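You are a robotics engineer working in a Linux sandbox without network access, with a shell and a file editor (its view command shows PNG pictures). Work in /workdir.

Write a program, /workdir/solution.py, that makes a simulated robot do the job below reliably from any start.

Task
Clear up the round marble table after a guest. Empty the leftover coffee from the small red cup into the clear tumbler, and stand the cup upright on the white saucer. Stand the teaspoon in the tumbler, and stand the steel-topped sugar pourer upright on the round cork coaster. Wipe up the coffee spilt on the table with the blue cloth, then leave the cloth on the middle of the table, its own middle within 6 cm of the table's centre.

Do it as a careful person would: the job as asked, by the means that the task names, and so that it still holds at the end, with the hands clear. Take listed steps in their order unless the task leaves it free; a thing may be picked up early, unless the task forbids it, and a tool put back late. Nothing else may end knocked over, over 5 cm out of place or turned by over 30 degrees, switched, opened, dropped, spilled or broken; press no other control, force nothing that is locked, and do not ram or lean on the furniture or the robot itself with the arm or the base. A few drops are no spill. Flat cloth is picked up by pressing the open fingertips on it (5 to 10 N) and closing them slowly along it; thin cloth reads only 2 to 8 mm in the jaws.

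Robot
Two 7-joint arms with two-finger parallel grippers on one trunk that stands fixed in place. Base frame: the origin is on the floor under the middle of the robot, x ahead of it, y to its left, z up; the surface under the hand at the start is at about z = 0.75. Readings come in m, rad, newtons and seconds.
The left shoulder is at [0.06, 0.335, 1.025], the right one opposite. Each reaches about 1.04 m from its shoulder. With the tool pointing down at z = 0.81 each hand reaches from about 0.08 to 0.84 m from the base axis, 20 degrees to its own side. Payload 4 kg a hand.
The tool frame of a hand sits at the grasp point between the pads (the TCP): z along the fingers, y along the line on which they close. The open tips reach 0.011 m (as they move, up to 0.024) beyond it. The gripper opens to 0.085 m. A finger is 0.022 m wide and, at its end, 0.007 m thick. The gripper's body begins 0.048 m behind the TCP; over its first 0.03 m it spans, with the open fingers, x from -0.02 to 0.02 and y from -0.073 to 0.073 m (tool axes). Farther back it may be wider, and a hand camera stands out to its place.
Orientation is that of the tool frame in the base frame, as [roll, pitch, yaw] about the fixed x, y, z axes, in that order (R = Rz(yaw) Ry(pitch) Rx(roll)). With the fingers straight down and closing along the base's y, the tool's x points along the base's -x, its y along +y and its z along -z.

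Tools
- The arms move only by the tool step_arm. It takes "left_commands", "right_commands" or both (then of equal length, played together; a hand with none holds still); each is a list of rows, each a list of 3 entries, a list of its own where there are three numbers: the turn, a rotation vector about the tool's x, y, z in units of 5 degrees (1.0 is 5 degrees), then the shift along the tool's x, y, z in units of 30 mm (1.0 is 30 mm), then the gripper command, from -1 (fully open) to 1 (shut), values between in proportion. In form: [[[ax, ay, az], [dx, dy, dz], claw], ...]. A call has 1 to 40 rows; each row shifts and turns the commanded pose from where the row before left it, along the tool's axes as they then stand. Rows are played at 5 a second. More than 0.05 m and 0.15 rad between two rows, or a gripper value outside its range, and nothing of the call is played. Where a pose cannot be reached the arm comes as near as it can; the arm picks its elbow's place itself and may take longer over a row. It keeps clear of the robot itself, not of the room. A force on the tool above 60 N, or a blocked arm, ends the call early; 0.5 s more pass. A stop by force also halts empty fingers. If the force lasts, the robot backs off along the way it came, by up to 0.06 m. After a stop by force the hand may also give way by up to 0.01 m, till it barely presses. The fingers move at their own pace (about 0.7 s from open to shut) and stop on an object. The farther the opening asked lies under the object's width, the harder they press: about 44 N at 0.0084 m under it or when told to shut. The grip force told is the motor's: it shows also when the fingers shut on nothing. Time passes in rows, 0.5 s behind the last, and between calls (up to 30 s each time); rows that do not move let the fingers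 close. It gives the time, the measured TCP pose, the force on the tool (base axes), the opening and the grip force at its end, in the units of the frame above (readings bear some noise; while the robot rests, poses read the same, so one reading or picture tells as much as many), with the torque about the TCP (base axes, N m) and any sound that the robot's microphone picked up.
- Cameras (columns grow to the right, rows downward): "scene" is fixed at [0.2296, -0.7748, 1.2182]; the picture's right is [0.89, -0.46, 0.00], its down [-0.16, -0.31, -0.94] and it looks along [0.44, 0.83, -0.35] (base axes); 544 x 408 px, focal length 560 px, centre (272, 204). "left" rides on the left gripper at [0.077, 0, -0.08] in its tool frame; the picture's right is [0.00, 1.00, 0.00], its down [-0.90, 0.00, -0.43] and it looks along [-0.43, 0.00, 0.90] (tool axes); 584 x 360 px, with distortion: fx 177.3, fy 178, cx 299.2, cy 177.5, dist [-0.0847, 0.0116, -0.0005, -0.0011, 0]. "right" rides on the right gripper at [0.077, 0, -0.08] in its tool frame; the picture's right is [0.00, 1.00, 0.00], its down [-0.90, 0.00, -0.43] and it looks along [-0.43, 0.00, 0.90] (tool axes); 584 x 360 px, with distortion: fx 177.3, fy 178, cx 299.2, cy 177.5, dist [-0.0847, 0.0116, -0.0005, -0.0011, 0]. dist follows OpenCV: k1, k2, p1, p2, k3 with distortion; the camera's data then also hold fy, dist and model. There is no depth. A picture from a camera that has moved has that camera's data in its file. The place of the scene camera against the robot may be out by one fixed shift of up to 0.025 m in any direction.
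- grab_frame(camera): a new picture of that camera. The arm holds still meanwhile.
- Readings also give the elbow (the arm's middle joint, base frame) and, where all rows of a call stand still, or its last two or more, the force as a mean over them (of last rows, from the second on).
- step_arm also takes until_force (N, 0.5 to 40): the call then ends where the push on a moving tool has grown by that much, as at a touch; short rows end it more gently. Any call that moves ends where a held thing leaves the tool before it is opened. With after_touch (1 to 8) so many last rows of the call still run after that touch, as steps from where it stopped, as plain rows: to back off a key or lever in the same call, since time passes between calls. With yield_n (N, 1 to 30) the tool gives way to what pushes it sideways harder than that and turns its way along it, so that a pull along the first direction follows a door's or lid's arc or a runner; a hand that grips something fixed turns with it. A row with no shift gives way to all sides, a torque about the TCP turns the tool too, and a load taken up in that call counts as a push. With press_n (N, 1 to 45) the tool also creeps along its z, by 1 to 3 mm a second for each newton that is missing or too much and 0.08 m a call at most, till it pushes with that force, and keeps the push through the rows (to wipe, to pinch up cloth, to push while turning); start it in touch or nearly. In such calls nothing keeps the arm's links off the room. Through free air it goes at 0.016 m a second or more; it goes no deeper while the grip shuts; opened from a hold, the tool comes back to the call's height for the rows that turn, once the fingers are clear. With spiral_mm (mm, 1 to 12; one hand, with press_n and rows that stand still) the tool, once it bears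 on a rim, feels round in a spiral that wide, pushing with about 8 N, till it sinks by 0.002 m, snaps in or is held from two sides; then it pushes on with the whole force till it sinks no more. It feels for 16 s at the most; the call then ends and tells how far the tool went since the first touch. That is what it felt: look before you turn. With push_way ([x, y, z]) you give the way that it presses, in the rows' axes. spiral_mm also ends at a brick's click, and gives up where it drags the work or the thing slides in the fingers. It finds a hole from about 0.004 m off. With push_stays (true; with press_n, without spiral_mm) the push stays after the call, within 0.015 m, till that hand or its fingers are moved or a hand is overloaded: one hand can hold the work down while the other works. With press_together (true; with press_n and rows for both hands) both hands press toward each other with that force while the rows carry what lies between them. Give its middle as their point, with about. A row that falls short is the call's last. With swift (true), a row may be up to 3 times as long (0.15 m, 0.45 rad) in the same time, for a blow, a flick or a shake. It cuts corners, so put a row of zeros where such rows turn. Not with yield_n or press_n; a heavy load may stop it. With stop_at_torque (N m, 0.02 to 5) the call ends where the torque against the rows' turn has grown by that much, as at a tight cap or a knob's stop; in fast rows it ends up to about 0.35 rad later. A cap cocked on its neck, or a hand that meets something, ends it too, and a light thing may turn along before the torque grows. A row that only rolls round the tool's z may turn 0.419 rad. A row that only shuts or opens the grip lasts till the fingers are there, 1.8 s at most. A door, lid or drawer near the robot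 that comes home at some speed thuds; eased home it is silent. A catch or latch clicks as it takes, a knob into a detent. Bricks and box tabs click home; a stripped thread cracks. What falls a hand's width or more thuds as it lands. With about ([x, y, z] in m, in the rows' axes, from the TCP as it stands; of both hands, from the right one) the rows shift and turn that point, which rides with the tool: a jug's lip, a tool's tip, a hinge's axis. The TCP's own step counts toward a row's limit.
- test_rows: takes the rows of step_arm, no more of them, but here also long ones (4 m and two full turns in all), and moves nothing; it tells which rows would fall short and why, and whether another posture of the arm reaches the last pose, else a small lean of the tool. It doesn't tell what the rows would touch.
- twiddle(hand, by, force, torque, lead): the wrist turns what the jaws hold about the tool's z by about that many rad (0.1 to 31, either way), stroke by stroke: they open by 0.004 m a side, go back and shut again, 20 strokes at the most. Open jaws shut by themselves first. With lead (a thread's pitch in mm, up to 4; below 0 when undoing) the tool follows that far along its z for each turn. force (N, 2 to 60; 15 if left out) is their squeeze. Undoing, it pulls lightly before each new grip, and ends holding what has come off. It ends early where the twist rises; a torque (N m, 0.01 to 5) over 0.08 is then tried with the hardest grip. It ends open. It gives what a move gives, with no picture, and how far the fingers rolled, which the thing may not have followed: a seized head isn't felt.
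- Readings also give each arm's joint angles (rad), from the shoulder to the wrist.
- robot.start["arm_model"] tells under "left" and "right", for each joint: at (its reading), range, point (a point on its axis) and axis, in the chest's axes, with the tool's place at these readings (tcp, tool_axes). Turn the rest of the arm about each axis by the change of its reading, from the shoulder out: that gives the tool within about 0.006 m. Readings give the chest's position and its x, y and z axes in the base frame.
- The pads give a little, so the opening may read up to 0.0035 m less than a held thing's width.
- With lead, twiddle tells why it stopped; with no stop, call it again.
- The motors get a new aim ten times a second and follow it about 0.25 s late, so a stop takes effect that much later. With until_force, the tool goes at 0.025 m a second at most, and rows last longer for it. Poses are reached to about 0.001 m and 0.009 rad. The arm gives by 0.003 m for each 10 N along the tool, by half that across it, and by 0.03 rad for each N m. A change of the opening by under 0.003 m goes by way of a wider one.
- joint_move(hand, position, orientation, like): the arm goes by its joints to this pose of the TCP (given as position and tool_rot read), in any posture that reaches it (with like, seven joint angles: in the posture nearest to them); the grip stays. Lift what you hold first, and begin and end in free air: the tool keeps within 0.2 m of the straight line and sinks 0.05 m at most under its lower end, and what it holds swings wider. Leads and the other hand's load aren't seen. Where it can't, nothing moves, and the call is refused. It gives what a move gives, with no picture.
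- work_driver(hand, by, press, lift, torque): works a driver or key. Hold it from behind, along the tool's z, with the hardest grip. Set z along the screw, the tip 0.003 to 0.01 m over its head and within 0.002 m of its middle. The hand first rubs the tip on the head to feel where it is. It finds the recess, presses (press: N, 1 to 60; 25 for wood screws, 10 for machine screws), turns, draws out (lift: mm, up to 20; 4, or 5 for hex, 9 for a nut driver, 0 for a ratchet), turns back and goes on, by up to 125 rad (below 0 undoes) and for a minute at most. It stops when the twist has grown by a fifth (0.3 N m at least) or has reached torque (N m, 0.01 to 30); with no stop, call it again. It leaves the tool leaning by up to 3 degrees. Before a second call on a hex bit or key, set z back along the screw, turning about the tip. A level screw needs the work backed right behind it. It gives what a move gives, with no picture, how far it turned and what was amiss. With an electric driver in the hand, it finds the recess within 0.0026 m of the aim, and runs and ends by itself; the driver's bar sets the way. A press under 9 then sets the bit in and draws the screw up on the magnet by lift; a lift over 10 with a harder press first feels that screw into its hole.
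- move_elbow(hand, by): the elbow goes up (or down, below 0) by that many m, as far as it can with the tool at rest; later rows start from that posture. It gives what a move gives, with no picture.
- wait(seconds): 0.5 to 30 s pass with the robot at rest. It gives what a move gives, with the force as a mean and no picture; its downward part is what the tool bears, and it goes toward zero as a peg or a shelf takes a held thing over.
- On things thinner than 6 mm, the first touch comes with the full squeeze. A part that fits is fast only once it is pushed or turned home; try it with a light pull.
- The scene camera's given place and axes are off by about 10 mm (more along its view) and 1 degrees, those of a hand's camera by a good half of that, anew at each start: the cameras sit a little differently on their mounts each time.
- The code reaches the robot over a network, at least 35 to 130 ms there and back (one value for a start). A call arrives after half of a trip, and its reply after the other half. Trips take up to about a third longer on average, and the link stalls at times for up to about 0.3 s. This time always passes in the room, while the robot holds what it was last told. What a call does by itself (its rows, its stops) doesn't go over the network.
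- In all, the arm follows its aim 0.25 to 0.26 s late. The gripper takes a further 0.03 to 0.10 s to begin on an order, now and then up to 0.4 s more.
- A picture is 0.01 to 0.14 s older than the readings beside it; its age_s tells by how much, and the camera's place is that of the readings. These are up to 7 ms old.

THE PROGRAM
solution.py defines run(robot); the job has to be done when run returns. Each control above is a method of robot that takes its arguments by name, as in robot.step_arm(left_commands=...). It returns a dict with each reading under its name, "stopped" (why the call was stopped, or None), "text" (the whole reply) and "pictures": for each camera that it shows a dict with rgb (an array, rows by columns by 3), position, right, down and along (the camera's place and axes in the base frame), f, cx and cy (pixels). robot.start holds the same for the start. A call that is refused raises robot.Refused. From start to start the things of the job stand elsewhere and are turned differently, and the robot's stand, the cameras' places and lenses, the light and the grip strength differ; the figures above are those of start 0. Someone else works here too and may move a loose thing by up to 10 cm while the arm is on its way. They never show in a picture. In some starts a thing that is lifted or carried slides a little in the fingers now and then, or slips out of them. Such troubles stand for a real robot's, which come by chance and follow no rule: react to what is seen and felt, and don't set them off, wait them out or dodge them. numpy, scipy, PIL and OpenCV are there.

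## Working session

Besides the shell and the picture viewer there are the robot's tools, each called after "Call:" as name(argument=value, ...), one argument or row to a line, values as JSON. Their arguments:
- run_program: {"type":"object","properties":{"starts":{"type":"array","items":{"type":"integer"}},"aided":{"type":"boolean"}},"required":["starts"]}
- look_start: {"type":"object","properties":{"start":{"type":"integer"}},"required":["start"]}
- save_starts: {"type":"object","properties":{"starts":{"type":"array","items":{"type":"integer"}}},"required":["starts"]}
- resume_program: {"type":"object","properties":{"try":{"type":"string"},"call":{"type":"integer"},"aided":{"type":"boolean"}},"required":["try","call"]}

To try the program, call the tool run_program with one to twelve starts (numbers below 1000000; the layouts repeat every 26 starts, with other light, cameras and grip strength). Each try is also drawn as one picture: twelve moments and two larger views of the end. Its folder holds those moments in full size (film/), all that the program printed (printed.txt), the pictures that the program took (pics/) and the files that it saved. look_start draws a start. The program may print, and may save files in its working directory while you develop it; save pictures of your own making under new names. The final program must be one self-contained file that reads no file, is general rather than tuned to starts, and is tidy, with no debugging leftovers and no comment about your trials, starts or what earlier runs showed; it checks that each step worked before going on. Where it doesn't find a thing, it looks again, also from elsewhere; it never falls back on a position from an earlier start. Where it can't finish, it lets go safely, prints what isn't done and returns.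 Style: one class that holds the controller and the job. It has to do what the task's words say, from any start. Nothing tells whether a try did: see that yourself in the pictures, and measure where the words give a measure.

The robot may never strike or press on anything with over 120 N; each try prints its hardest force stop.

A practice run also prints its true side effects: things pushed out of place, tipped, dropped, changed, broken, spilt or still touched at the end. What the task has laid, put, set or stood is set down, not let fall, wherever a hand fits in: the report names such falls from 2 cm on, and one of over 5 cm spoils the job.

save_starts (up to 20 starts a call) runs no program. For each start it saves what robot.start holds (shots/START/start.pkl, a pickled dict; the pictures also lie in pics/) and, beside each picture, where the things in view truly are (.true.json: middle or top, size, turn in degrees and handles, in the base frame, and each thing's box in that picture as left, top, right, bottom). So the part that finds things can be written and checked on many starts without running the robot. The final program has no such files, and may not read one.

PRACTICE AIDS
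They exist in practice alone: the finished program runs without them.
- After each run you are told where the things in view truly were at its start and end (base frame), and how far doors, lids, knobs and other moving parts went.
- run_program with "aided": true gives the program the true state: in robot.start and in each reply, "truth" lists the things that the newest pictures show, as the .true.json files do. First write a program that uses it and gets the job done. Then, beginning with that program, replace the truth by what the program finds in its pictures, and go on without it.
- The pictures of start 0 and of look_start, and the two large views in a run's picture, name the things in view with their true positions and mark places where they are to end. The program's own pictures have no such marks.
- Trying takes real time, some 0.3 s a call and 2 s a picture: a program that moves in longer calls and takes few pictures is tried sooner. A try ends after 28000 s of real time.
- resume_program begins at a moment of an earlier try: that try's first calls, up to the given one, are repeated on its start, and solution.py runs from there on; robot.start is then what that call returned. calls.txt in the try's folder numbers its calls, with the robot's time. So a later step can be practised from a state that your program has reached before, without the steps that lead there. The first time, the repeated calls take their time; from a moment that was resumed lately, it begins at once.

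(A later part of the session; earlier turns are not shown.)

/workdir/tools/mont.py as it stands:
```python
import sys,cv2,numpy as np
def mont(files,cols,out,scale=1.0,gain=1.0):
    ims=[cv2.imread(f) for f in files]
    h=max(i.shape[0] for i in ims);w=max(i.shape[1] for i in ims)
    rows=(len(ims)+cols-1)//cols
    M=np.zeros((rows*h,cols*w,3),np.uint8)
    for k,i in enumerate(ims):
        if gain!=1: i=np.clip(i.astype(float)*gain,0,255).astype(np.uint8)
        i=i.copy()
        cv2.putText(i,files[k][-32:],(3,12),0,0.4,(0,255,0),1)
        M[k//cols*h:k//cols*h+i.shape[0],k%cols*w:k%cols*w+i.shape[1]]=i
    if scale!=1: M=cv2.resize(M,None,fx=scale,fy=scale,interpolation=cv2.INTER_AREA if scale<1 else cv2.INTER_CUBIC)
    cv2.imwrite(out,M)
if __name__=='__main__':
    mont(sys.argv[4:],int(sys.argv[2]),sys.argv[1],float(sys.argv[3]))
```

Call:
run_program(
  starts=[1,2,3,5,6,7,8,9,10,11,12],
  aided=true,
)

```text
start 1: the program ran to its end; ended at 26 s after 16 calls; force stops 0; side effects: none; picture: runs/009_start1/film.png
truly, at the start (base frame, m): espresso cup middle [0.55, -0.228, 0.778], turned -134.0 degrees; tumbler middle [0.407, -0.092, 0.796], turned -21.0 degrees; saucer middle [0.829, -0.15, 0.76], turned 91.0 degrees; teaspoon middle [0.625, 0.014, 0.757], turned 165.0 degrees; sugar pourer middle [0.776, 0.341, 0.817], turned 20.0 degrees; coaster middle [0.676, 0.219, 0.753], turned -173.0 degrees; microfibre cloth middle [0.476, 0.247, 0.757]; round marble table top [0.653, 0.1, 0.75], turned -90.0 degrees
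truly, at the end (base frame, m): espresso cup middle [0.55, -0.228, 0.778], turned -134.0 degrees; tumbler middle [0.407, -0.092, 0.796], turned -21.0 degrees; saucer middle [0.829, -0.15, 0.76], turned 91.0 degrees; teaspoon middle [0.625, 0.014, 0.757], turned 165.0 degrees; sugar pourer middle [0.776, 0.341, 0.817], turned 20.0 degrees; coaster middle [0.676, 0.219, 0.753], turned -173.0 degrees; microfibre cloth middle [0.476, 0.247, 0.757]; round marble table top [0.653, 0.1, 0.75], turned -90.0 degrees
right t 2.9 p [ 0.4529 -0.0005  1.0196] err [-0.0001 -0.0005 -0.0004] [-0.0001 -0.0002 -0.0017] F [0.4, -0.7, 1.0] M [0.01, 0.0, -0.02] w 0.085 0.1  q [0.435, 0.412, -0.192, 1.466, -0.154, 1.124, 1.019] []
right t 5.5 p [ 0.6138 -0.0996  0.9805] err [0.0008 0.0004 0.0005] [-0.0024  0.0009  0.0012] F [0.3, 0.3, 0.0] M [0.03, 0.02, 0.02] w 0.085 0.0  q [0.777, 0.424, 0.414, 1.766, -0.037, 0.389, -0.241] []
right t 7.4 p [ 0.4046 -0.0206  0.9699] err [ 0.0016 -0.0006 -0.0001] [-0.0003  0.0001 -0.0015] F [0.1, -0.1, -0.8] M [0.01, 0.01, 0.02] w 0.085 0.1  q [2.021, 0.506, 1.244, 2.094, 0.161, 0.421, -1.066] []
JM 4.699999999999999 [2.021, 0.506, 1.244, 2.094, 0.161, 0.421, -1.066] [0.763, -0.885, 0.787, 2.262, 0.412, 0.998, 0.302] [ 0.3004 -0.4201  1.0498] None []
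left t 15.0 p [0.4529 0.1996 1.0203] err [-0.0001 -0.0004  0.0003] [0.0011 0.0038 0.0017] F [0.2, 0.3, -0.7] M [0.03, 0.02, 0.01] w 0.0852 0.1  q [0.281, 0.246, 0.197, 1.696, -0.328, 1.199, 1.599] []
left t 17.6 p [0.6148 0.3005 0.98  ] err [0.0018 0.0005 0.    ] [ 0.0047 -0.0011  0.0013] F [0.1, -1.2, -0.1] M [-0.02, 0.01, 0.03] w 0.0852 0.1  q [0.321, 0.326, 0.429, 1.923, -0.73, 0.403, 0.826] []
left t 20.8 p [0.4011 0.2212 0.9716] err [-0.0019  0.0012  0.0016] [-0.0006 -0.0069  0.    ] F [-0.6, 1.9, 0.1] M [-0.03, 0.03, 0.03] w 0.0852 0.0  q [2.405, 0.302, 2.119, 2.522, -0.269, 0.108, -0.098] []
JM 5.0 [2.405, 0.302, 2.119, 2.522, -0.269, 0.108, -0.098] [0.759, -0.883, 0.789, 2.26, 0.407, 1.0, 0.307] [0.3002 0.4203 1.0502] None []

start 2: the program ran to its end; ended at 28 s after 16 calls; force stops 0; side effects: none; picture: runs/009_start2/film.png
truly, at the start (base frame, m): espresso cup middle [0.634, -0.175, 0.778], turned -125.0 degrees; tumbler middle [0.518, 0.043, 0.796], turned -151.0 degrees; saucer middle [0.685, -0.026, 0.76], turned -176.0 degrees; teaspoon middle [0.484, -0.103, 0.757], turned 137.0 degrees; sugar pourer middle [0.785, 0.439, 0.817], turned -5.0 degrees; coaster middle [0.723, 0.198, 0.753], turned -50.0 degrees; microfibre cloth middle [0.476, 0.247, 0.757]; round marble table top [0.653, 0.1, 0.75], turned -90.0 degrees
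truly, at the end (base frame, m): espresso cup middle [0.634, -0.175, 0.778], turned -125.0 degrees; tumbler middle [0.518, 0.043, 0.796], turned -151.0 degrees; saucer middle [0.685, -0.026, 0.76], turned -176.0 degrees; teaspoon middle [0.484, -0.103, 0.757], turned 137.0 degrees; sugar pourer middle [0.785, 0.439, 0.817], turned -5.0 degrees; coaster middle [0.723, 0.198, 0.753], turned -50.0 degrees; microfibre cloth middle [0.476, 0.247, 0.757]; round marble table top [0.653, 0.1, 0.75], turned -90.0 degrees
right t 3.0 p [ 0.4527 -0.001   1.0189] err [-0.0003 -0.001  -0.0011] [ 0.0041 -0.0022 -0.0017] F [-0.4, -0.7, -0.4] M [0.06, -0.01, -0.02] w 0.0853 0.0  q [0.515, 0.403, -0.07, 1.473, -0.211, 1.126, 1.07] []
right t 5.6 p [ 0.6146 -0.0989  0.9794] err [ 0.0016  0.0011 -0.0006] [-0.0016  0.0069  0.0028] F [-0.5, 0.4, 0.7] M [0.0, 0.02, -0.03] w 0.0853 0.1  q [0.846, 0.442, 0.518, 1.763, -0.175, 0.401, -0.115] []
right t 7.5 p [ 0.4034 -0.0196  0.9687] err [ 0.0004  0.0004 -0.0013] [-0.0004 -0.0039 -0.0038] F [-0.2, 0.4, -0.1] M [-0.07, -0.02, -0.01] w 0.0853 0.1  q [2.058, 0.565, 1.328, 2.096, -0.03, 0.414, -0.89] []
JM 4.4 [2.058, 0.565, 1.328, 2.096, -0.03, 0.414, -0.89] [0.764, -0.892, 0.787, 2.264, 0.415, 0.998, 0.298] [ 0.3001 -0.4202  1.05  ] None []
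left t 14.8 p [0.4545 0.2003 1.0197] err [ 0.0015  0.0003 -0.0003] [0.0009 0.0058 0.0027] F [0.2, -0.5, 0.9] M [0.06, -0.01, 0.0] w 0.0852 0.1  q [-0.283, 0.298, -0.536, 1.672, -0.108, 1.154, 1.379] []
left t 17.5 p [0.6122 0.3    0.9808] err [-0.0008 -0.      0.0008] [ 0.0069 -0.0051 -0.0004] F [0.9, 0.7, -0.2] M [0.02, 0.0, -0.03] w 0.0852 0.0  q [-0.098, 0.312, -0.11, 1.918, -0.244, 0.314, 0.389] []
left t 21.2 p [0.4035 0.2176 0.9699] err [ 0.0005 -0.0024 -0.0001] [-0.0049  0.0011  0.0015] F [0.9, 0.0, 0.3] M [0.0, -0.01, 0.0] w 0.0852 0.1  q [1.424, -0.094, 0.723, 2.496, 1.321, 0.499, -1.829] []
JM 6.900000000000002 [1.424, -0.094, 0.723, 2.496, 1.321, 0.499, -1.829] [0.77, -0.892, 0.789, 2.26, 0.417, 1.002, 0.295] [0.3006 0.4204 1.0504] None []

start 3: the program ran to its end; ended at 31 s after 16 calls; force stops 0; side effects: none; picture: runs/009_start3/film.png
truly, at the start (base frame, m): espresso cup middle [0.588, -0.256, 0.778], turned -130.0 degrees; tumbler middle [0.573, -0.111, 0.796], turned -50.0 degrees; saucer middle [0.826, -0.163, 0.76], turned 3.0 degrees; teaspoon middle [0.326, -0.079, 0.757], turned 11.0 degrees; sugar pourer middle [0.606, 0.218, 0.817], turned 81.0 degrees; coaster middle [0.872, 0.249, 0.753], turned 84.0 degrees; microfibre cloth middle [0.426, 0.197, 0.757]; round marble table top [0.603, 0.05, 0.75], turned -90.0 degrees
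truly, at the end (base frame, m): espresso cup middle [0.588, -0.256, 0.778], turned -130.0 degrees; tumbler middle [0.573, -0.111, 0.796], turned -50.0 degrees; saucer middle [0.826, -0.163, 0.76], turned 3.0 degrees; teaspoon middle [0.326, -0.079, 0.757], turned 11.0 degrees; sugar pourer middle [0.606, 0.218, 0.817], turned 81.0 degrees; coaster middle [0.872, 0.249, 0.753], turned 84.0 degrees; microfibre cloth middle [0.426, 0.197, 0.757]; round marble table top [0.603, 0.05, 0.75], turned -90.0 degrees
right t 2.8 p [ 0.4033 -0.0497  1.0192] err [ 0.0003  0.0003 -0.0008] [ 0.0018  0.0028 -0.0008] F [0.0, -0.1, 0.1] M [-0.01, 0.04, 0.02] w 0.0851 0.1  q [0.206, 0.281, -0.415, 1.681, -0.113, 1.058, 1.021] []
right t 5.5 p [ 0.5631 -0.1508  0.9814] err [ 0.0001 -0.0008  0.0014] [-0.0091 -0.0001 -0.0021] F [-0.2, -1.8, -0.2] M [0.0, -0.05, 0.02] w 0.0851 0.1  q [0.703, 0.276, 0.361, 1.977, 0.051, 0.304, -0.253] []
right t 7.8 p [ 0.3523 -0.0695  0.9677] err [-0.0007  0.0005 -0.0023] [ 0.0021 -0.0029  0.0053] F [-0.3, 0.8, -0.5] M [-0.02, -0.04, -0.05] w 0.0851 0.1  q [2.271, 0.339, 1.318, 2.281, 0.618, 0.463, -1.543] []
JM 6.3 [2.271, 0.339, 1.318, 2.281, 0.618, 0.463, -1.543] [0.768, -0.887, 0.784, 2.262, 0.417, 1.004, 0.29] [ 0.3    -0.4197  1.0498] None []
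left t 17.1 p [0.4031 0.1515 1.0205] err [0.0001 0.0015 0.0005] [-0.0033  0.0028 -0.0012] F [0.2, 0.2, 0.7] M [-0.05, 0.01, -0.02] w 0.0851 0.0  q [-0.372, 0.237, -0.796, 1.787, -0.077, 1.082, 1.203] []
left t 19.9 p [0.5638 0.2483 0.9792] err [ 0.0008 -0.0017 -0.0008] [0.0043 0.0018 0.0062] F [0.2, 1.0, -0.2] M [0.03, 0.0, 0.0] w 0.0851 0.0  q [0.101, 0.223, -0.052, 2.046, -0.035, 0.264, 0.054] []
left t 23.2 p [0.3534 0.1714 0.9703] err [0.0004 0.0014 0.0003] [ 0.0016 -0.0019 -0.0038] F [0.4, 0.0, -0.1] M [0.01, 0.02, -0.04] w 0.0851 0.0  q [1.178, -0.054, 0.143, 2.484, 1.155, 0.658, -1.963] []
JM 7.400000000000002 [1.178, -0.054, 0.143, 2.484, 1.155, 0.658, -1.963] [0.763, -0.887, 0.785, 2.264, 0.414, 0.998, 0.297] [0.3    0.4198 1.0497] None []

start 5: the program ran to its end; ended at 25 s after 16 calls; force stops 0; side effects: none; picture: runs/009_start5/film.png
truly, at the start (base frame, m): espresso cup middle [0.548, -0.243, 0.778], turned -56.0 degrees; tumbler middle [0.513, 0.018, 0.796], turned -85.0 degrees; saucer middle [0.801, -0.217, 0.76], turned -104.0 degrees; teaspoon middle [0.515, -0.073, 0.757], turned -10.0 degrees; sugar pourer middle [0.77, 0.341, 0.817], turned -176.0 degrees; coaster middle [0.843, 0.247, 0.753], turned -3.0 degrees; microfibre cloth middle [0.476, 0.197, 0.757]; round marble table top [0.653, 0.05, 0.75], turned -90.0 degrees
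truly, at the end (base frame, m): espresso cup middle [0.548, -0.243, 0.778], turned -56.0 degrees; tumbler middle [0.513, 0.018, 0.796], turned -85.0 degrees; saucer middle [0.801, -0.217, 0.76], turned -104.0 degrees; teaspoon middle [0.515, -0.073, 0.757], turned -10.0 degrees; sugar pourer middle [0.77, 0.341, 0.817], turned -176.0 degrees; coaster middle [0.843, 0.247, 0.753], turned -3.0 degrees; microfibre cloth middle [0.476, 0.197, 0.757]; round marble table top [0.653, 0.05, 0.75], turned -90.0 degrees
right t 3.0 p [ 0.4531 -0.0494  1.0197] err [ 0.0001  0.0006 -0.0003] [-0.0018 -0.0002 -0.0066] F [-1.5, 0.5, -0.4] M [-0.01, -0.03, -0.01] w 0.085 0.1  q [0.62, 0.349, 0.213, 1.555, -0.342, 1.157, 1.267] []
right t 5.6 p [ 0.613  -0.1495  0.9834] err [0.     0.0005 0.0034] [-0.0076 -0.0071  0.0086] F [-0.4, 0.5, 0.2] M [0.01, 0.01, 0.01] w 0.085 0.3  q [0.815, 0.396, 0.607, 1.845, -0.421, 0.372, 0.216] []
right t 7.5 p [ 0.4043 -0.0707  0.969 ] err [ 0.0013 -0.0007 -0.001 ] [ 0.0029  0.0021 -0.0015] F [-0.8, 0.2, 0.2] M [-0.07, -0.05, -0.03] w 0.085 0.0  q [2.126, 0.564, 1.525, 2.222, -0.288, 0.349, -0.531] []
JM 4.5 [2.126, 0.564, 1.525, 2.222, -0.288, 0.349, -0.531] [0.761, -0.892, 0.784, 2.267, 0.414, 0.997, 0.293] [ 0.2994 -0.4197  1.0498] None []
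left t 14.8 p [0.4529 0.1504 1.0196] err [-0.0001  0.0004 -0.0004] [0.0046 0.0018 0.0037] F [0.9, 0.0, 0.1] M [0.02, 0.01, -0.01] w 0.0852 0.2  q [0.098, 0.281, -0.192, 1.658, -0.218, 1.148, 1.372] []
left t 17.6 p [0.6141 0.2489 0.9821] err [ 0.0011 -0.0011  0.0021] [ 0.0041 -0.0091 -0.0053] F [-1.0, 0.1, 0.4] M [-0.04, -0.03, -0.02] w 0.0852 0.1  q [0.269, 0.316, 0.185, 1.913, -0.323, 0.314, 0.346] []
left t 20.3 p [0.4034 0.1703 0.9695] err [ 0.0004  0.0003 -0.0005] [-0.0038  0.0011  0.0038] F [-0.3, -0.5, -0.4] M [0.03, -0.05, 0.0] w 0.0852 0.0  q [2.272, 0.323, 1.782, 2.433, 0.262, 0.18, -0.827] []
JM 4.599999999999998 [2.272, 0.323, 1.782, 2.433, 0.262, 0.18, -0.827] [0.766, -0.887, 0.791, 2.26, 0.41, 1.0, 0.298] [0.3001 0.4201 1.0501] None []

start 6: the program ran to its end; ended at 28 s after 16 calls; force stops 0; side effects: none; picture: runs/009_start6/film.png
truly, at the start (base frame, m): espresso cup middle [0.568, -0.261, 0.778], turned 134.0 degrees; tumbler middle [0.521, 0.008, 0.796], turned 135.0 degrees; saucer middle [0.729, -0.187, 0.76], turned -178.0 degrees; teaspoon middle [0.315, -0.129, 0.757], turned -50.0 degrees; sugar pourer middle [0.73, 0.375, 0.817], turned 9.0 degrees; coaster middle [0.703, 0.139, 0.753], turned 45.0 degrees; microfibre cloth middle [0.426, 0.197, 0.757]; round marble table top [0.603, 0.05, 0.75], turned -90.0 degrees
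truly, at the end (base frame, m): espresso cup middle [0.568, -0.261, 0.778], turned 134.0 degrees; tumbler middle [0.521, 0.008, 0.796], turned 135.0 degrees; saucer middle [0.729, -0.187, 0.76], turned -178.0 degrees; teaspoon middle [0.315, -0.129, 0.757], turned -50.0 degrees; sugar pourer middle [0.73, 0.375, 0.817], turned 9.0 degrees; coaster middle [0.703, 0.139, 0.753], turned 45.0 degrees; microfibre cloth middle [0.426, 0.197, 0.757]; round marble table top [0.603, 0.05, 0.75], turned -90.0 degrees
right t 2.8 p [ 0.4019 -0.0496  1.02  ] err [-0.0011  0.0004  0.    ] [-0.0016 -0.0002  0.0002] F [-0.5, 0.2, 0.3] M [0.0, 0.02, -0.02] w 0.0852 0.1  q [0.592, 0.246, 0.084, 1.695, -0.281, 1.087, 1.176] []
right t 5.7 p [ 0.5654 -0.1506  0.9811] err [ 0.0024 -0.0006  0.0011] [-0.0016 -0.0021 -0.0029] F [0.3, -0.8, -0.4] M [0.02, -0.02, 0.04] w 0.0852 0.1  q [0.89, 0.302, 0.599, 1.977, -0.199, 0.311, -0.023] []
right t 8.0 p [ 0.3518 -0.0702  0.9697] err [-0.0012 -0.0002 -0.0003] [0.0016 0.0001 0.    ] F [0.1, -0.1, -1.1] M [0.0, 0.03, -0.01] w 0.0852 0.0  q [2.363, 0.529, 1.588, 2.279, 0.002, 0.394, -0.906] []
JM 5.199999999999999 [2.363, 0.529, 1.588, 2.279, 0.002, 0.394, -0.906] [0.766, -0.887, 0.785, 2.262, 0.414, 1.002, 0.295] [ 0.3    -0.4201  1.0502] None []
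left t 16.2 p [0.4039 0.1505 1.0212] err [0.0009 0.0005 0.0012] [-0.0006 -0.0012  0.0037] F [-0.8, 0.6, 0.8] M [-0.01, 0.05, 0.02] w 0.0854 0.1  q [0.429, 0.157, 0.178, 1.808, -0.314, 1.129, 1.442] []
left t 19.1 p [0.5627 0.2494 0.9797] err [-0.0003 -0.0006 -0.0003] [-0.0008  0.0039 -0.0012] F [0.2, 0.3, 0.0] M [0.0, 0.0, -0.01] w 0.0854 0.0  q [0.552, 0.227, 0.483, 2.063, -0.494, 0.3, 0.496] []
left t 22.6 p [0.3527 0.171  0.97  ] err [-0.0003  0.001   0.    ] [ 0.0056 -0.0039 -0.    ] F [-0.7, 0.6, -0.5] M [0.03, 0.02, -0.01] w 0.0854 0.1  q [2.583, 0.433, 2.04, 2.512, -0.007, 0.23, -0.616] []
JM 5.5 [2.583, 0.433, 2.04, 2.512, -0.007, 0.23, -0.616] [0.77, -0.897, 0.785, 2.265, 0.422, 1.002, 0.29] [0.2999 0.4203 1.0495] None []

start 7: the program ran to its end; ended at 29 s after 16 calls; force stops 0; side effects: none; picture: runs/009_start7/film.png
truly, at the start (base frame, m): espresso cup middle [0.626, -0.133, 0.778], turned -77.0 degrees; tumbler middle [0.59, 0.043, 0.796], turned 18.0 degrees; saucer middle [0.819, -0.134, 0.76], turned 68.0 degrees; teaspoon middle [0.443, -0.135, 0.757], turned 6.0 degrees; sugar pourer middle [0.721, 0.448, 0.817], turned -17.0 degrees; coaster middle [0.67, 0.285, 0.753], turned 114.0 degrees; microfibre cloth middle [0.476, 0.247, 0.757]; round marble table top [0.653, 0.1, 0.75], turned -90.0 degrees
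truly, at the end (base frame, m): espresso cup middle [0.626, -0.133, 0.778], turned -77.0 degrees; tumbler middle [0.59, 0.043, 0.796], turned 18.0 degrees; saucer middle [0.819, -0.134, 0.76], turned 68.0 degrees; teaspoon middle [0.443, -0.135, 0.757], turned 6.0 degrees; sugar pourer middle [0.721, 0.448, 0.817], turned -17.0 degrees; coaster middle [0.67, 0.285, 0.753], turned 114.0 degrees; microfibre cloth middle [0.476, 0.247, 0.757]; round marble table top [0.653, 0.1, 0.75], turned -90.0 degrees
right t 3.0 p [0.452  0.0004 1.0198] err [-0.001   0.0004 -0.0002] [0.0035 0.0018 0.0002] F [0.6, -0.4, -0.1] M [0.02, 0.01, -0.02] w 0.0853 0.1  q [0.712, 0.401, 0.213, 1.478, -0.337, 1.157, 1.169] []
right t 5.6 p [ 0.6137 -0.0999  0.9803] err [0.0007 0.0001 0.0003] [-0.0097  0.0059 -0.0013] F [0.1, 0.0, 0.0] M [-0.01, 0.03, 0.01] w 0.0853 0.1  q [0.963, 0.468, 0.7, 1.773, -0.422, 0.424, 0.099] []
right t 7.9 p [ 0.405  -0.0178  0.9688] err [ 0.002   0.0022 -0.0012] [ 0.003  -0.0049 -0.0031] F [-0.3, -1.1, -0.4] M [0.02, 0.0, -0.02] w 0.0853 0.0  q [2.075, 0.616, 1.388, 2.091, -0.19, 0.426, -0.737] []
JM 4.699999999999999 [2.075, 0.616, 1.388, 2.091, -0.19, 0.426, -0.737] [0.763, -0.89, 0.782, 2.264, 0.415, 1.002, 0.291] [ 0.2995 -0.4203  1.0502] None []
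left t 15.4 p [0.4538 0.1999 1.0191] err [ 0.0008 -0.0001 -0.0009] [0.0044 0.0018 0.0046] F [-0.9, -0.3, 0.6] M [0.0, -0.01, 0.04] w 0.0852 0.1  q [-0.372, 0.321, -0.66, 1.672, -0.061, 1.148, 1.333] []
left t 18.2 p [0.6125 0.2982 0.9826] err [-0.0005 -0.0018  0.0026] [ 0.0039 -0.0051 -0.0004] F [-0.9, 0.3, 0.3] M [-0.01, -0.01, -0.01] w 0.0852 0.0  q [-0.138, 0.314, -0.171, 1.913, -0.155, 0.312, 0.302] []
left t 21.7 p [0.4036 0.22   0.9699] err [ 0.0006  0.     -0.0001] [ 0.0006 -0.0039 -0.    ] F [-0.3, 0.0, -0.1] M [0.01, 0.01, 0.04] w 0.0852 0.2  q [1.281, -0.087, 0.597, 2.503, 1.339, 0.475, -1.838] []
JM 7.0 [1.281, -0.087, 0.597, 2.503, 1.339, 0.475, -1.838] [0.766, -0.883, 0.785, 2.262, 0.415, 1.002, 0.288] [0.3004 0.4201 1.0498] None []

start 8: the program ran to its end; ended at 26 s after 16 calls; force stops 0; side effects: none; picture: runs/009_start8/film.png
truly, at the start (base frame, m): espresso cup middle [0.575, -0.229, 0.778], turned 4.0 degrees; tumbler middle [0.537, 0.004, 0.796], turned 20.0 degrees; saucer middle [0.867, -0.172, 0.76], turned 9.0 degrees; teaspoon middle [0.447, -0.17, 0.757], turned -19.0 degrees; sugar pourer middle [0.642, 0.318, 0.817], turned -172.0 degrees; coaster middle [0.769, 0.322, 0.753], turned -132.0 degrees; microfibre cloth middle [0.476, 0.197, 0.757]; round marble table top [0.653, 0.05, 0.75], turned -90.0 degrees
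truly, at the end (base frame, m): espresso cup middle [0.575, -0.229, 0.778], turned 4.0 degrees; tumbler middle [0.537, 0.004, 0.796], turned 20.0 degrees; saucer middle [0.867, -0.172, 0.76], turned 9.0 degrees; teaspoon middle [0.447, -0.17, 0.757], turned -19.0 degrees; sugar pourer middle [0.642, 0.318, 0.817], turned -172.0 degrees; coaster middle [0.769, 0.322, 0.753], turned -132.0 degrees; microfibre cloth middle [0.476, 0.197, 0.757]; round marble table top [0.653, 0.05, 0.75], turned -90.0 degrees
right t 2.8 p [ 0.4535 -0.0502  1.019 ] err [ 0.0005 -0.0002 -0.001 ] [-0.0022 -0.0002  0.0021] F [0.7, -0.7, -0.4] M [-0.02, 0.01, 0.0] w 0.0852 0.0  q [0.635, 0.351, 0.237, 1.557, -0.351, 1.159, 1.285] []
right t 5.6 p [ 0.6123 -0.1504  0.9814] err [-0.0007 -0.0004  0.0014] [-0.0056  0.0019 -0.0029] F [0.1, -0.4, 0.2] M [-0.01, 0.01, 0.01] w 0.0852 0.1  q [0.852, 0.408, 0.661, 1.845, -0.473, 0.389, 0.251] []
right t 7.7 p [ 0.4015 -0.0678  0.9664] err [-0.0015  0.0022 -0.0036] [ 0.0009 -0.0109 -0.0015] F [-0.2, -0.3, -0.4] M [-0.03, 0.01, -0.04] w 0.0852 0.1  q [2.14, 0.597, 1.538, 2.232, -0.36, 0.342, -0.478] []
JM 4.8 [2.14, 0.597, 1.538, 2.232, -0.36, 0.342, -0.478] [0.77, -0.894, 0.785, 2.262, 0.419, 1.005, 0.29] [ 0.2995 -0.4203  1.0498] None []
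left t 15.4 p [0.4526 0.1504 1.0208] err [-0.0004  0.0004  0.0008] [ 0.0005 -0.0002 -0.0002] F [-0.1, 0.2, 0.0] M [0.02, -0.01, 0.02] w 0.0853 0.0  q [0.298, 0.265, 0.068, 1.669, -0.297, 1.164, 1.449] []
left t 18.2 p [0.6137 0.2486 0.9812] err [ 0.0007 -0.0014  0.0012] [-0.0008 -0.0001 -0.0012] F [0.0, -1.1, 0.1] M [0.04, -0.05, 0.03] w 0.0853 0.1  q [0.45, 0.328, 0.414, 1.911, -0.518, 0.354, 0.515] []
left t 20.8 p [0.4035 0.1705 0.9668] err [ 0.0005  0.0005 -0.0032] [ 0.0023 -0.0019  0.0015] F [-0.1, -0.3, -0.3] M [-0.03, -0.04, 0.01] w 0.0853 0.0  q [2.236, 0.368, 1.791, 2.445, -0.129, 0.155, -0.428] []
JM 4.599999999999998 [2.236, 0.368, 1.791, 2.445, -0.129, 0.155, -0.428] [0.766, -0.888, 0.785, 2.262, 0.414, 1.002, 0.293] [0.2999 0.4199 1.0502] None []

start 9: the program ran to its end; ended at 24 s after 16 calls; force stops 0; side effects: none; picture: runs/009_start9/film.png
truly, at the start (base frame, m): espresso cup middle [0.711, -0.058, 0.778], turned -83.0 degrees; tumbler middle [0.601, -0.119, 0.796], turned -112.0 degrees; saucer middle [0.869, -0.21, 0.76], turned -7.0 degrees; teaspoon middle [0.492, -0.179, 0.757], turned 81.0 degrees; sugar pourer middle [0.711, 0.213, 0.817], turned 70.0 degrees; coaster middle [0.803, 0.321, 0.753], turned -91.0 degrees; microfibre cloth middle [0.526, 0.197, 0.757]; round marble table top [0.703, 0.05, 0.75], turned -90.0 degrees
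truly, at the end (base frame, m): espresso cup middle [0.711, -0.058, 0.778], turned -83.0 degrees; tumbler middle [0.601, -0.119, 0.796], turned -112.0 degrees; saucer middle [0.869, -0.21, 0.76], turned -7.0 degrees; teaspoon middle [0.492, -0.179, 0.757], turned 81.0 degrees; sugar pourer middle [0.711, 0.213, 0.817], turned 70.0 degrees; coaster middle [0.803, 0.321, 0.753], turned -91.0 degrees; microfibre cloth middle [0.526, 0.197, 0.757]; round marble table top [0.703, 0.05, 0.75], turned -90.0 degrees
right t 2.8 p [ 0.5025 -0.0491  1.0201] err [-0.0005  0.0009  0.0001] [ 0.0008 -0.0002  0.0031] F [-0.3, -0.6, -0.2] M [-0.01, 0.02, -0.01] w 0.0851 0.1  q [0.23, 0.473, -0.311, 1.384, -0.098, 1.178, 1.107] []
right t 5.5 p [ 0.6641 -0.1505  0.9806] err [ 0.0011 -0.0005  0.0006] [-0.0057  0.0039 -0.0013] F [-0.3, 0.1, -0.4] M [-0.01, -0.02, -0.02] w 0.0851 0.1  q [0.497, 0.466, 0.25, 1.67, -0.103, 0.415, -0.052] []
right t 7.5 p [ 0.4528 -0.07    0.9675] err [-0.0002 -0.     -0.0025] [ 0.0049 -0.0049 -0.0015] F [-1.3, 0.5, 0.6] M [-0.07, -0.05, 0.0] w 0.0851 0.0  q [1.838, 0.457, 1.223, 2.147, 0.152, 0.295, -0.909] []
JM 4.4 [1.838, 0.457, 1.223, 2.147, 0.152, 0.295, -0.909] [0.761, -0.888, 0.784, 2.265, 0.415, 0.997, 0.291] [ 0.2998 -0.4197  1.0496] None []
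left t 15.0 p [0.5024 0.1495 1.0196] err [-0.0006 -0.0005 -0.0004] [ 0.0006 -0.0022  0.0037] F [-0.7, 0.4, -0.3] M [0.01, -0.03, 0.01] w 0.0851 0.1  q [0.454, 0.382, 0.342, 1.518, -0.408, 1.25, 1.559] []
left t 17.7 p [0.6647 0.2499 0.9805] err [ 0.0017 -0.0001  0.0005] [-0.0016  0.0019 -0.0028] F [-0.1, -0.5, -0.2] M [-0.03, 0.01, 0.0] w 0.0851 0.0  q [0.546, 0.461, 0.62, 1.758, -0.754, 0.483, 0.703] []
left t 19.9 p [0.4526 0.1708 0.9705] err [-0.0004  0.0008  0.0005] [ 0.0016 -0.0049 -0.0038] F [0.2, 0.2, 0.3] M [-0.03, 0.01, 0.0] w 0.0851 0.0  q [1.92, 0.365, 1.571, 2.353, -0.48, 0.148, -0.016] []
JM 4.0 [1.92, 0.365, 1.571, 2.353, -0.48, 0.148, -0.016] [0.761, -0.892, 0.787, 2.264, 0.412, 1.0, 0.302] [0.2997 0.4202 1.0505] None []

start 10: the program ran to its end; ended at 29 s after 16 calls; force stops 0; side effects: none; picture: runs/009_start10/film.png
truly, at the start (base frame, m): espresso cup middle [0.604, -0.341, 0.778], turned -104.0 degrees; tumbler middle [0.443, -0.257, 0.796], turned 123.0 degrees; saucer middle [0.759, -0.217, 0.76], turned 165.0 degrees; teaspoon middle [0.471, -0.066, 0.757], turned 68.0 degrees; sugar pourer middle [0.721, 0.255, 0.817], turned -50.0 degrees; coaster middle [0.867, 0.21, 0.753], turned -11.0 degrees; microfibre cloth middle [0.426, 0.147, 0.757]; round marble table top [0.603, 0.0, 0.75], turned -90.0 degrees
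truly, at the end (base frame, m): espresso cup middle [0.604, -0.341, 0.778], turned -104.0 degrees; tumbler middle [0.443, -0.257, 0.796], turned 123.0 degrees; saucer middle [0.759, -0.217, 0.76], turned 165.0 degrees; teaspoon middle [0.471, -0.066, 0.757], turned 68.0 degrees; sugar pourer middle [0.721, 0.255, 0.817], turned -50.0 degrees; coaster middle [0.867, 0.21, 0.753], turned -11.0 degrees; microfibre cloth middle [0.426, 0.147, 0.757]; round marble table top [0.603, 0.0, 0.75], turned -90.0 degrees
right t 2.8 p [ 0.4037 -0.0987  1.0207] err [0.0007 0.0013 0.0007] [-0.0056  0.0018  0.0002] F [0.0, -0.1, -0.1] M [0.02, 0.0, -0.01] w 0.085 0.0  q [-0.077, 0.258, -0.613, 1.733, -0.093, 1.073, 1.1] []
right t 5.6 p [ 0.5622 -0.2021  0.9799] err [-0.0008 -0.0021 -0.0001] [ 0.0004 -0.0071 -0.0029] F [0.4, -0.5, -0.5] M [0.08, 0.01, 0.03] w 0.085 0.1  q [0.471, 0.234, 0.223, 2.037, 0.016, 0.26, -0.112] []
right t 8.5 p [ 0.3522 -0.1199  0.9724] err [-0.0008  0.0001  0.0024] [-0.0032 -0.0019  0.0031] F [0.2, 0.0, -0.3] M [0.01, 0.0, -0.02] w 0.085 0.2  q [2.232, 0.056, 1.155, 2.395, 1.059, 0.649, -1.936] []
JM 7.1 [2.232, 0.056, 1.155, 2.395, 1.059, 0.649, -1.936] [0.763, -0.888, 0.789, 2.262, 0.408, 1.002, 0.302] [ 0.2996 -0.4203  1.0502] None []
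left t 18.4 p [0.4036 0.1005 1.0208] err [0.0006 0.0005 0.0008] [-0.0021 -0.0032  0.0017] F [0.1, -0.5, 1.4] M [0.04, 0.0, 0.01] w 0.0853 0.1  q [0.487, 0.195, 0.099, 1.761, -0.297, 1.1, 1.304] []
left t 21.1 p [0.5624 0.199  0.9788] err [-0.0006 -0.001  -0.0012] [ 0.0014  0.0019 -0.0028] F [-0.1, 0.6, 0.4] M [0.03, 0.0, -0.02] w 0.0853 0.1  q [0.712, 0.255, 0.515, 2.033, -0.297, 0.286, 0.185] []
left t 23.4 p [0.3538 0.1214 0.9705] err [0.0008 0.0014 0.0005] [-0.0004 -0.0049 -0.0038] F [-0.3, 0.6, -0.8] M [0.0, -0.03, -0.02] w 0.0853 0.1  q [2.463, 0.476, 1.782, 2.403, 0.033, 0.307, -0.81] []
JM 5.100000000000001 [2.463, 0.476, 1.782, 2.403, 0.033, 0.307, -0.81] [0.775, -0.892, 0.785, 2.258, 0.421, 1.012, 0.29] [0.2996 0.4206 1.05  ] None []

start 11: the program ran to its end; ended at 27 s after 16 calls; force stops 0; side effects: none; picture: runs/009_start11/film.png
truly, at the start (base frame, m): espresso cup middle [0.694, -0.29, 0.778], turned -175.0 degrees; tumbler middle [0.621, -0.04, 0.796], turned -158.0 degrees; saucer middle [0.85, -0.19, 0.76], turned -90.0 degrees; teaspoon middle [0.527, -0.204, 0.757], turned 12.0 degrees; sugar pourer middle [0.712, 0.409, 0.817], turned -128.0 degrees; coaster middle [0.802, 0.105, 0.753], turned 28.0 degrees; microfibre cloth middle [0.526, 0.197, 0.757]; round marble table top [0.703, 0.05, 0.75], turned -90.0 degrees
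truly, at the end (base frame, m): espresso cup middle [0.694, -0.29, 0.778], turned -175.0 degrees; tumbler middle [0.621, -0.04, 0.796], turned -158.0 degrees; saucer middle [0.85, -0.19, 0.76], turned -90.0 degrees; teaspoon middle [0.527, -0.204, 0.757], turned 12.0 degrees; sugar pourer middle [0.712, 0.409, 0.817], turned -128.0 degrees; coaster middle [0.802, 0.105, 0.753], turned 28.0 degrees; microfibre cloth middle [0.526, 0.197, 0.757]; round marble table top [0.703, 0.05, 0.75], turned -90.0 degrees
right t 2.9 p [ 0.5021 -0.0499  1.0214] err [-0.0009  0.0001  0.0014] [-0.0016  0.0018  0.0002] F [0.0, -0.7, 0.0] M [-0.01, 0.0, 0.01] w 0.0853 0.0  q [0.216, 0.475, -0.328, 1.382, -0.087, 1.183, 1.096] []
right t 5.9 p [ 0.6644 -0.1515  0.9797] err [ 0.0014 -0.0015 -0.0003] [-0.0007 -0.0042 -0.007 ] F [0.9, -1.7, 0.7] M [0.11, 0.05, 0.05] w 0.0853 0.1  q [0.503, 0.466, 0.253, 1.681, -0.089, 0.396, -0.072] []
right t 8.1 p [ 0.4517 -0.0686  0.9707] err [-0.0013  0.0014  0.0007] [-0.0068 -0.0019  0.0038] F [-0.6, -0.1, -0.8] M [0.01, 0.0, 0.02] w 0.0853 0.1  q [1.84, 0.436, 1.22, 2.147, 0.173, 0.298, -0.913] []
JM 4.5 [1.84, 0.436, 1.22, 2.147, 0.173, 0.298, -0.913] [0.766, -0.89, 0.787, 2.264, 0.414, 1.0, 0.295] [ 0.2999 -0.4199  1.05  ] None []
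left t 15.6 p [0.5023 0.151  1.0195] err [-0.0007  0.001  -0.0005] [ 0.0066 -0.0002 -0.0002] F [-0.7, -0.1, -0.3] M [0.06, 0.01, 0.01] w 0.0852 0.0  q [-0.152, 0.44, -0.557, 1.489, -0.023, 1.187, 1.227] []
left t 18.5 p [0.664  0.2491 0.9816] err [ 0.001  -0.0009  0.0016] [ 0.0016 -0.0091  0.0029] F [0.6, 0.4, 0.1] M [0.01, -0.02, -0.01] w 0.0852 0.1  q [0.096, 0.415, -0.021, 1.752, -0.087, 0.358, 0.133] []
left t 21.1 p [0.4522 0.1719 0.9691] err [-0.0008  0.0019 -0.0009] [-0.0036 -0.0019  0.    ] F [-0.2, 0.4, 0.4] M [0.01, 0.03, 0.0] w 0.0852 0.0  q [1.84, 0.232, 1.368, 2.351, 0.74, 0.175, -1.244] []
JM 5.399999999999999 [1.84, 0.232, 1.368, 2.351, 0.74, 0.175, -1.244] [0.77, -0.894, 0.789, 2.262, 0.415, 1.002, 0.297] [0.3    0.4204 1.0497] None []

start 12: the program ran to its end; ended at 26 s after 16 calls; force stops 0; side effects: none; picture: runs/009_start12/film.png
truly, at the start (base frame, m): espresso cup middle [0.593, -0.354, 0.778], turned 120.0 degrees; tumbler middle [0.475, -0.161, 0.796], turned -44.0 degrees; saucer middle [0.753, -0.221, 0.76], turned 69.0 degrees; teaspoon middle [0.355, -0.205, 0.757], turned 78.0 degrees; sugar pourer middle [0.769, 0.265, 0.817], turned 145.0 degrees; coaster middle [0.685, 0.093, 0.753], turned 31.0 degrees; microfibre cloth middle [0.426, 0.147, 0.757]; round marble table top [0.603, 0.0, 0.75], turned -90.0 degrees
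truly, at the end (base frame, m): espresso cup middle [0.593, -0.354, 0.778], turned 120.0 degrees; tumbler middle [0.475, -0.161, 0.796], turned -44.0 degrees; saucer middle [0.753, -0.221, 0.76], turned 69.0 degrees; teaspoon middle [0.355, -0.205, 0.757], turned 78.0 degrees; sugar pourer middle [0.769, 0.265, 0.817], turned 145.0 degrees; coaster middle [0.685, 0.093, 0.753], turned 31.0 degrees; microfibre cloth middle [0.426, 0.147, 0.757]; round marble table top [0.603, 0.0, 0.75], turned -90.0 degrees
right t 2.8 p [ 0.4042 -0.0996  1.0202] err [0.0012 0.0004 0.0002] [-0.0016 -0.0002  0.0002] F [0.2, 0.2, 0.2] M [0.03, -0.02, -0.02] w 0.0853 0.1  q [0.527, 0.199, 0.145, 1.758, -0.304, 1.107, 1.311] []
right t 5.5 p [ 0.5635 -0.1999  0.9803] err [0.0005 0.0001 0.0003] [-0.0024 -0.0051 -0.0045] F [0.2, 0.0, 0.2] M [0.01, 0.07, -0.02] w 0.0853 0.2  q [0.733, 0.255, 0.545, 2.039, -0.344, 0.281, 0.229] []
right t 7.9 p [ 0.352  -0.1215  0.9699] err [-0.001  -0.0015 -0.0001] [0.0028 0.0001 0.0069] F [0.0, 0.2, -0.2] M [0.01, -0.01, -0.03] w 0.0853 0.1  q [2.459, 0.497, 1.798, 2.402, -0.059, 0.319, -0.712] []
JM 5.199999999999999 [2.459, 0.497, 1.798, 2.402, -0.059, 0.319, -0.712] [0.764, -0.888, 0.791, 2.262, 0.41, 1.0, 0.3] [ 0.3    -0.4201  1.0502] None []
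left t 16.0 p [0.4032 0.1003 1.02  ] err [0.0002 0.0003 0.    ] [-0.0002 -0.0002  0.0066] F [0.5, 0.3, -0.8] M [-0.03, 0.01, 0.0] w 0.0855 0.1  q [0.539, 0.197, 0.161, 1.763, -0.309, 1.103, 1.309] []
left t 18.6 p [0.562  0.1995 0.9821] err [-0.001  -0.0005  0.0021] [ 0.0026 -0.0031 -0.0028] F [0.1, -0.1, 0.4] M [0.01, 0.0, -0.01] w 0.0855 0.0  q [0.745, 0.25, 0.557, 2.037, -0.333, 0.29, 0.223] []
left t 21.1 p [0.354  0.1185 0.9705] err [ 0.001  -0.0015  0.0005] [ 0.0009 -0.0049 -0.0015] F [-0.2, -0.8, -1.1] M [0.07, -0.05, 0.02] w 0.0855 0.0  q [2.454, 0.492, 1.782, 2.398, -0.028, 0.311, -0.754] []
JM 5.099999999999998 [2.454, 0.492, 1.782, 2.398, -0.028, 0.311, -0.754] [0.771, -0.895, 0.787, 2.262, 0.419, 1.002, 0.291] [0.3003 0.42   1.0499] None []
```

```bash
cd /workdir/runs; grep -h JM 009*/printed.txt | head -6; cd 009_start11/pics; python3 /workdir/tools/mont.py /workdir/view/a.png 3 1.0 $(ls *.png | tail -n 9)
```

```text
JM 4.699999999999999 [2.021, 0.506, 1.244, 2.094, 0.161, 0.421, -1.066] [0.763, -0.885, 0.787, 2.262, 0.412, 0.998, 0.302] [ 0.3004 -0.4201  1.0498] None []
JM 5.0 [2.405, 0.302, 2.119, 2.522, -0.269, 0.108, -0.098] [0.759, -0.883, 0.789, 2.26, 0.407, 1.0, 0.307] [0.3002 0.4203 1.0502] None []
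JM 7.1 [2.232, 0.056, 1.155, 2.395, 1.059, 0.649, -1.936] [0.763, -0.888, 0.789, 2.262, 0.408, 1.002, 0.302] [ 0.2996 -0.4203  1.0502] None []
JM 5.100000000000001 [2.463, 0.476, 1.782, 2.403, 0.033, 0.307, -0.81] [0.775, -0.892, 0.785, 2.258, 0.421, 1.012, 0.29] [0.2996 0.4206 1.05  ] None []
JM 4.5 [1.84, 0.436, 1.22, 2.147, 0.173, 0.298, -0.913] [0.766, -0.89, 0.787, 2.264, 0.414, 1.0, 0.295] [ 0.2999 -0.4199  1.05  ] None []
JM 5.399999999999999 [1.84, 0.232, 1.368, 2.351, 0.74, 0.175, -1.244] [0.77, -0.894, 0.789, 2.262, 0.415, 1.002, 0.297] [0.3    0.4204 1.0497] None []
```

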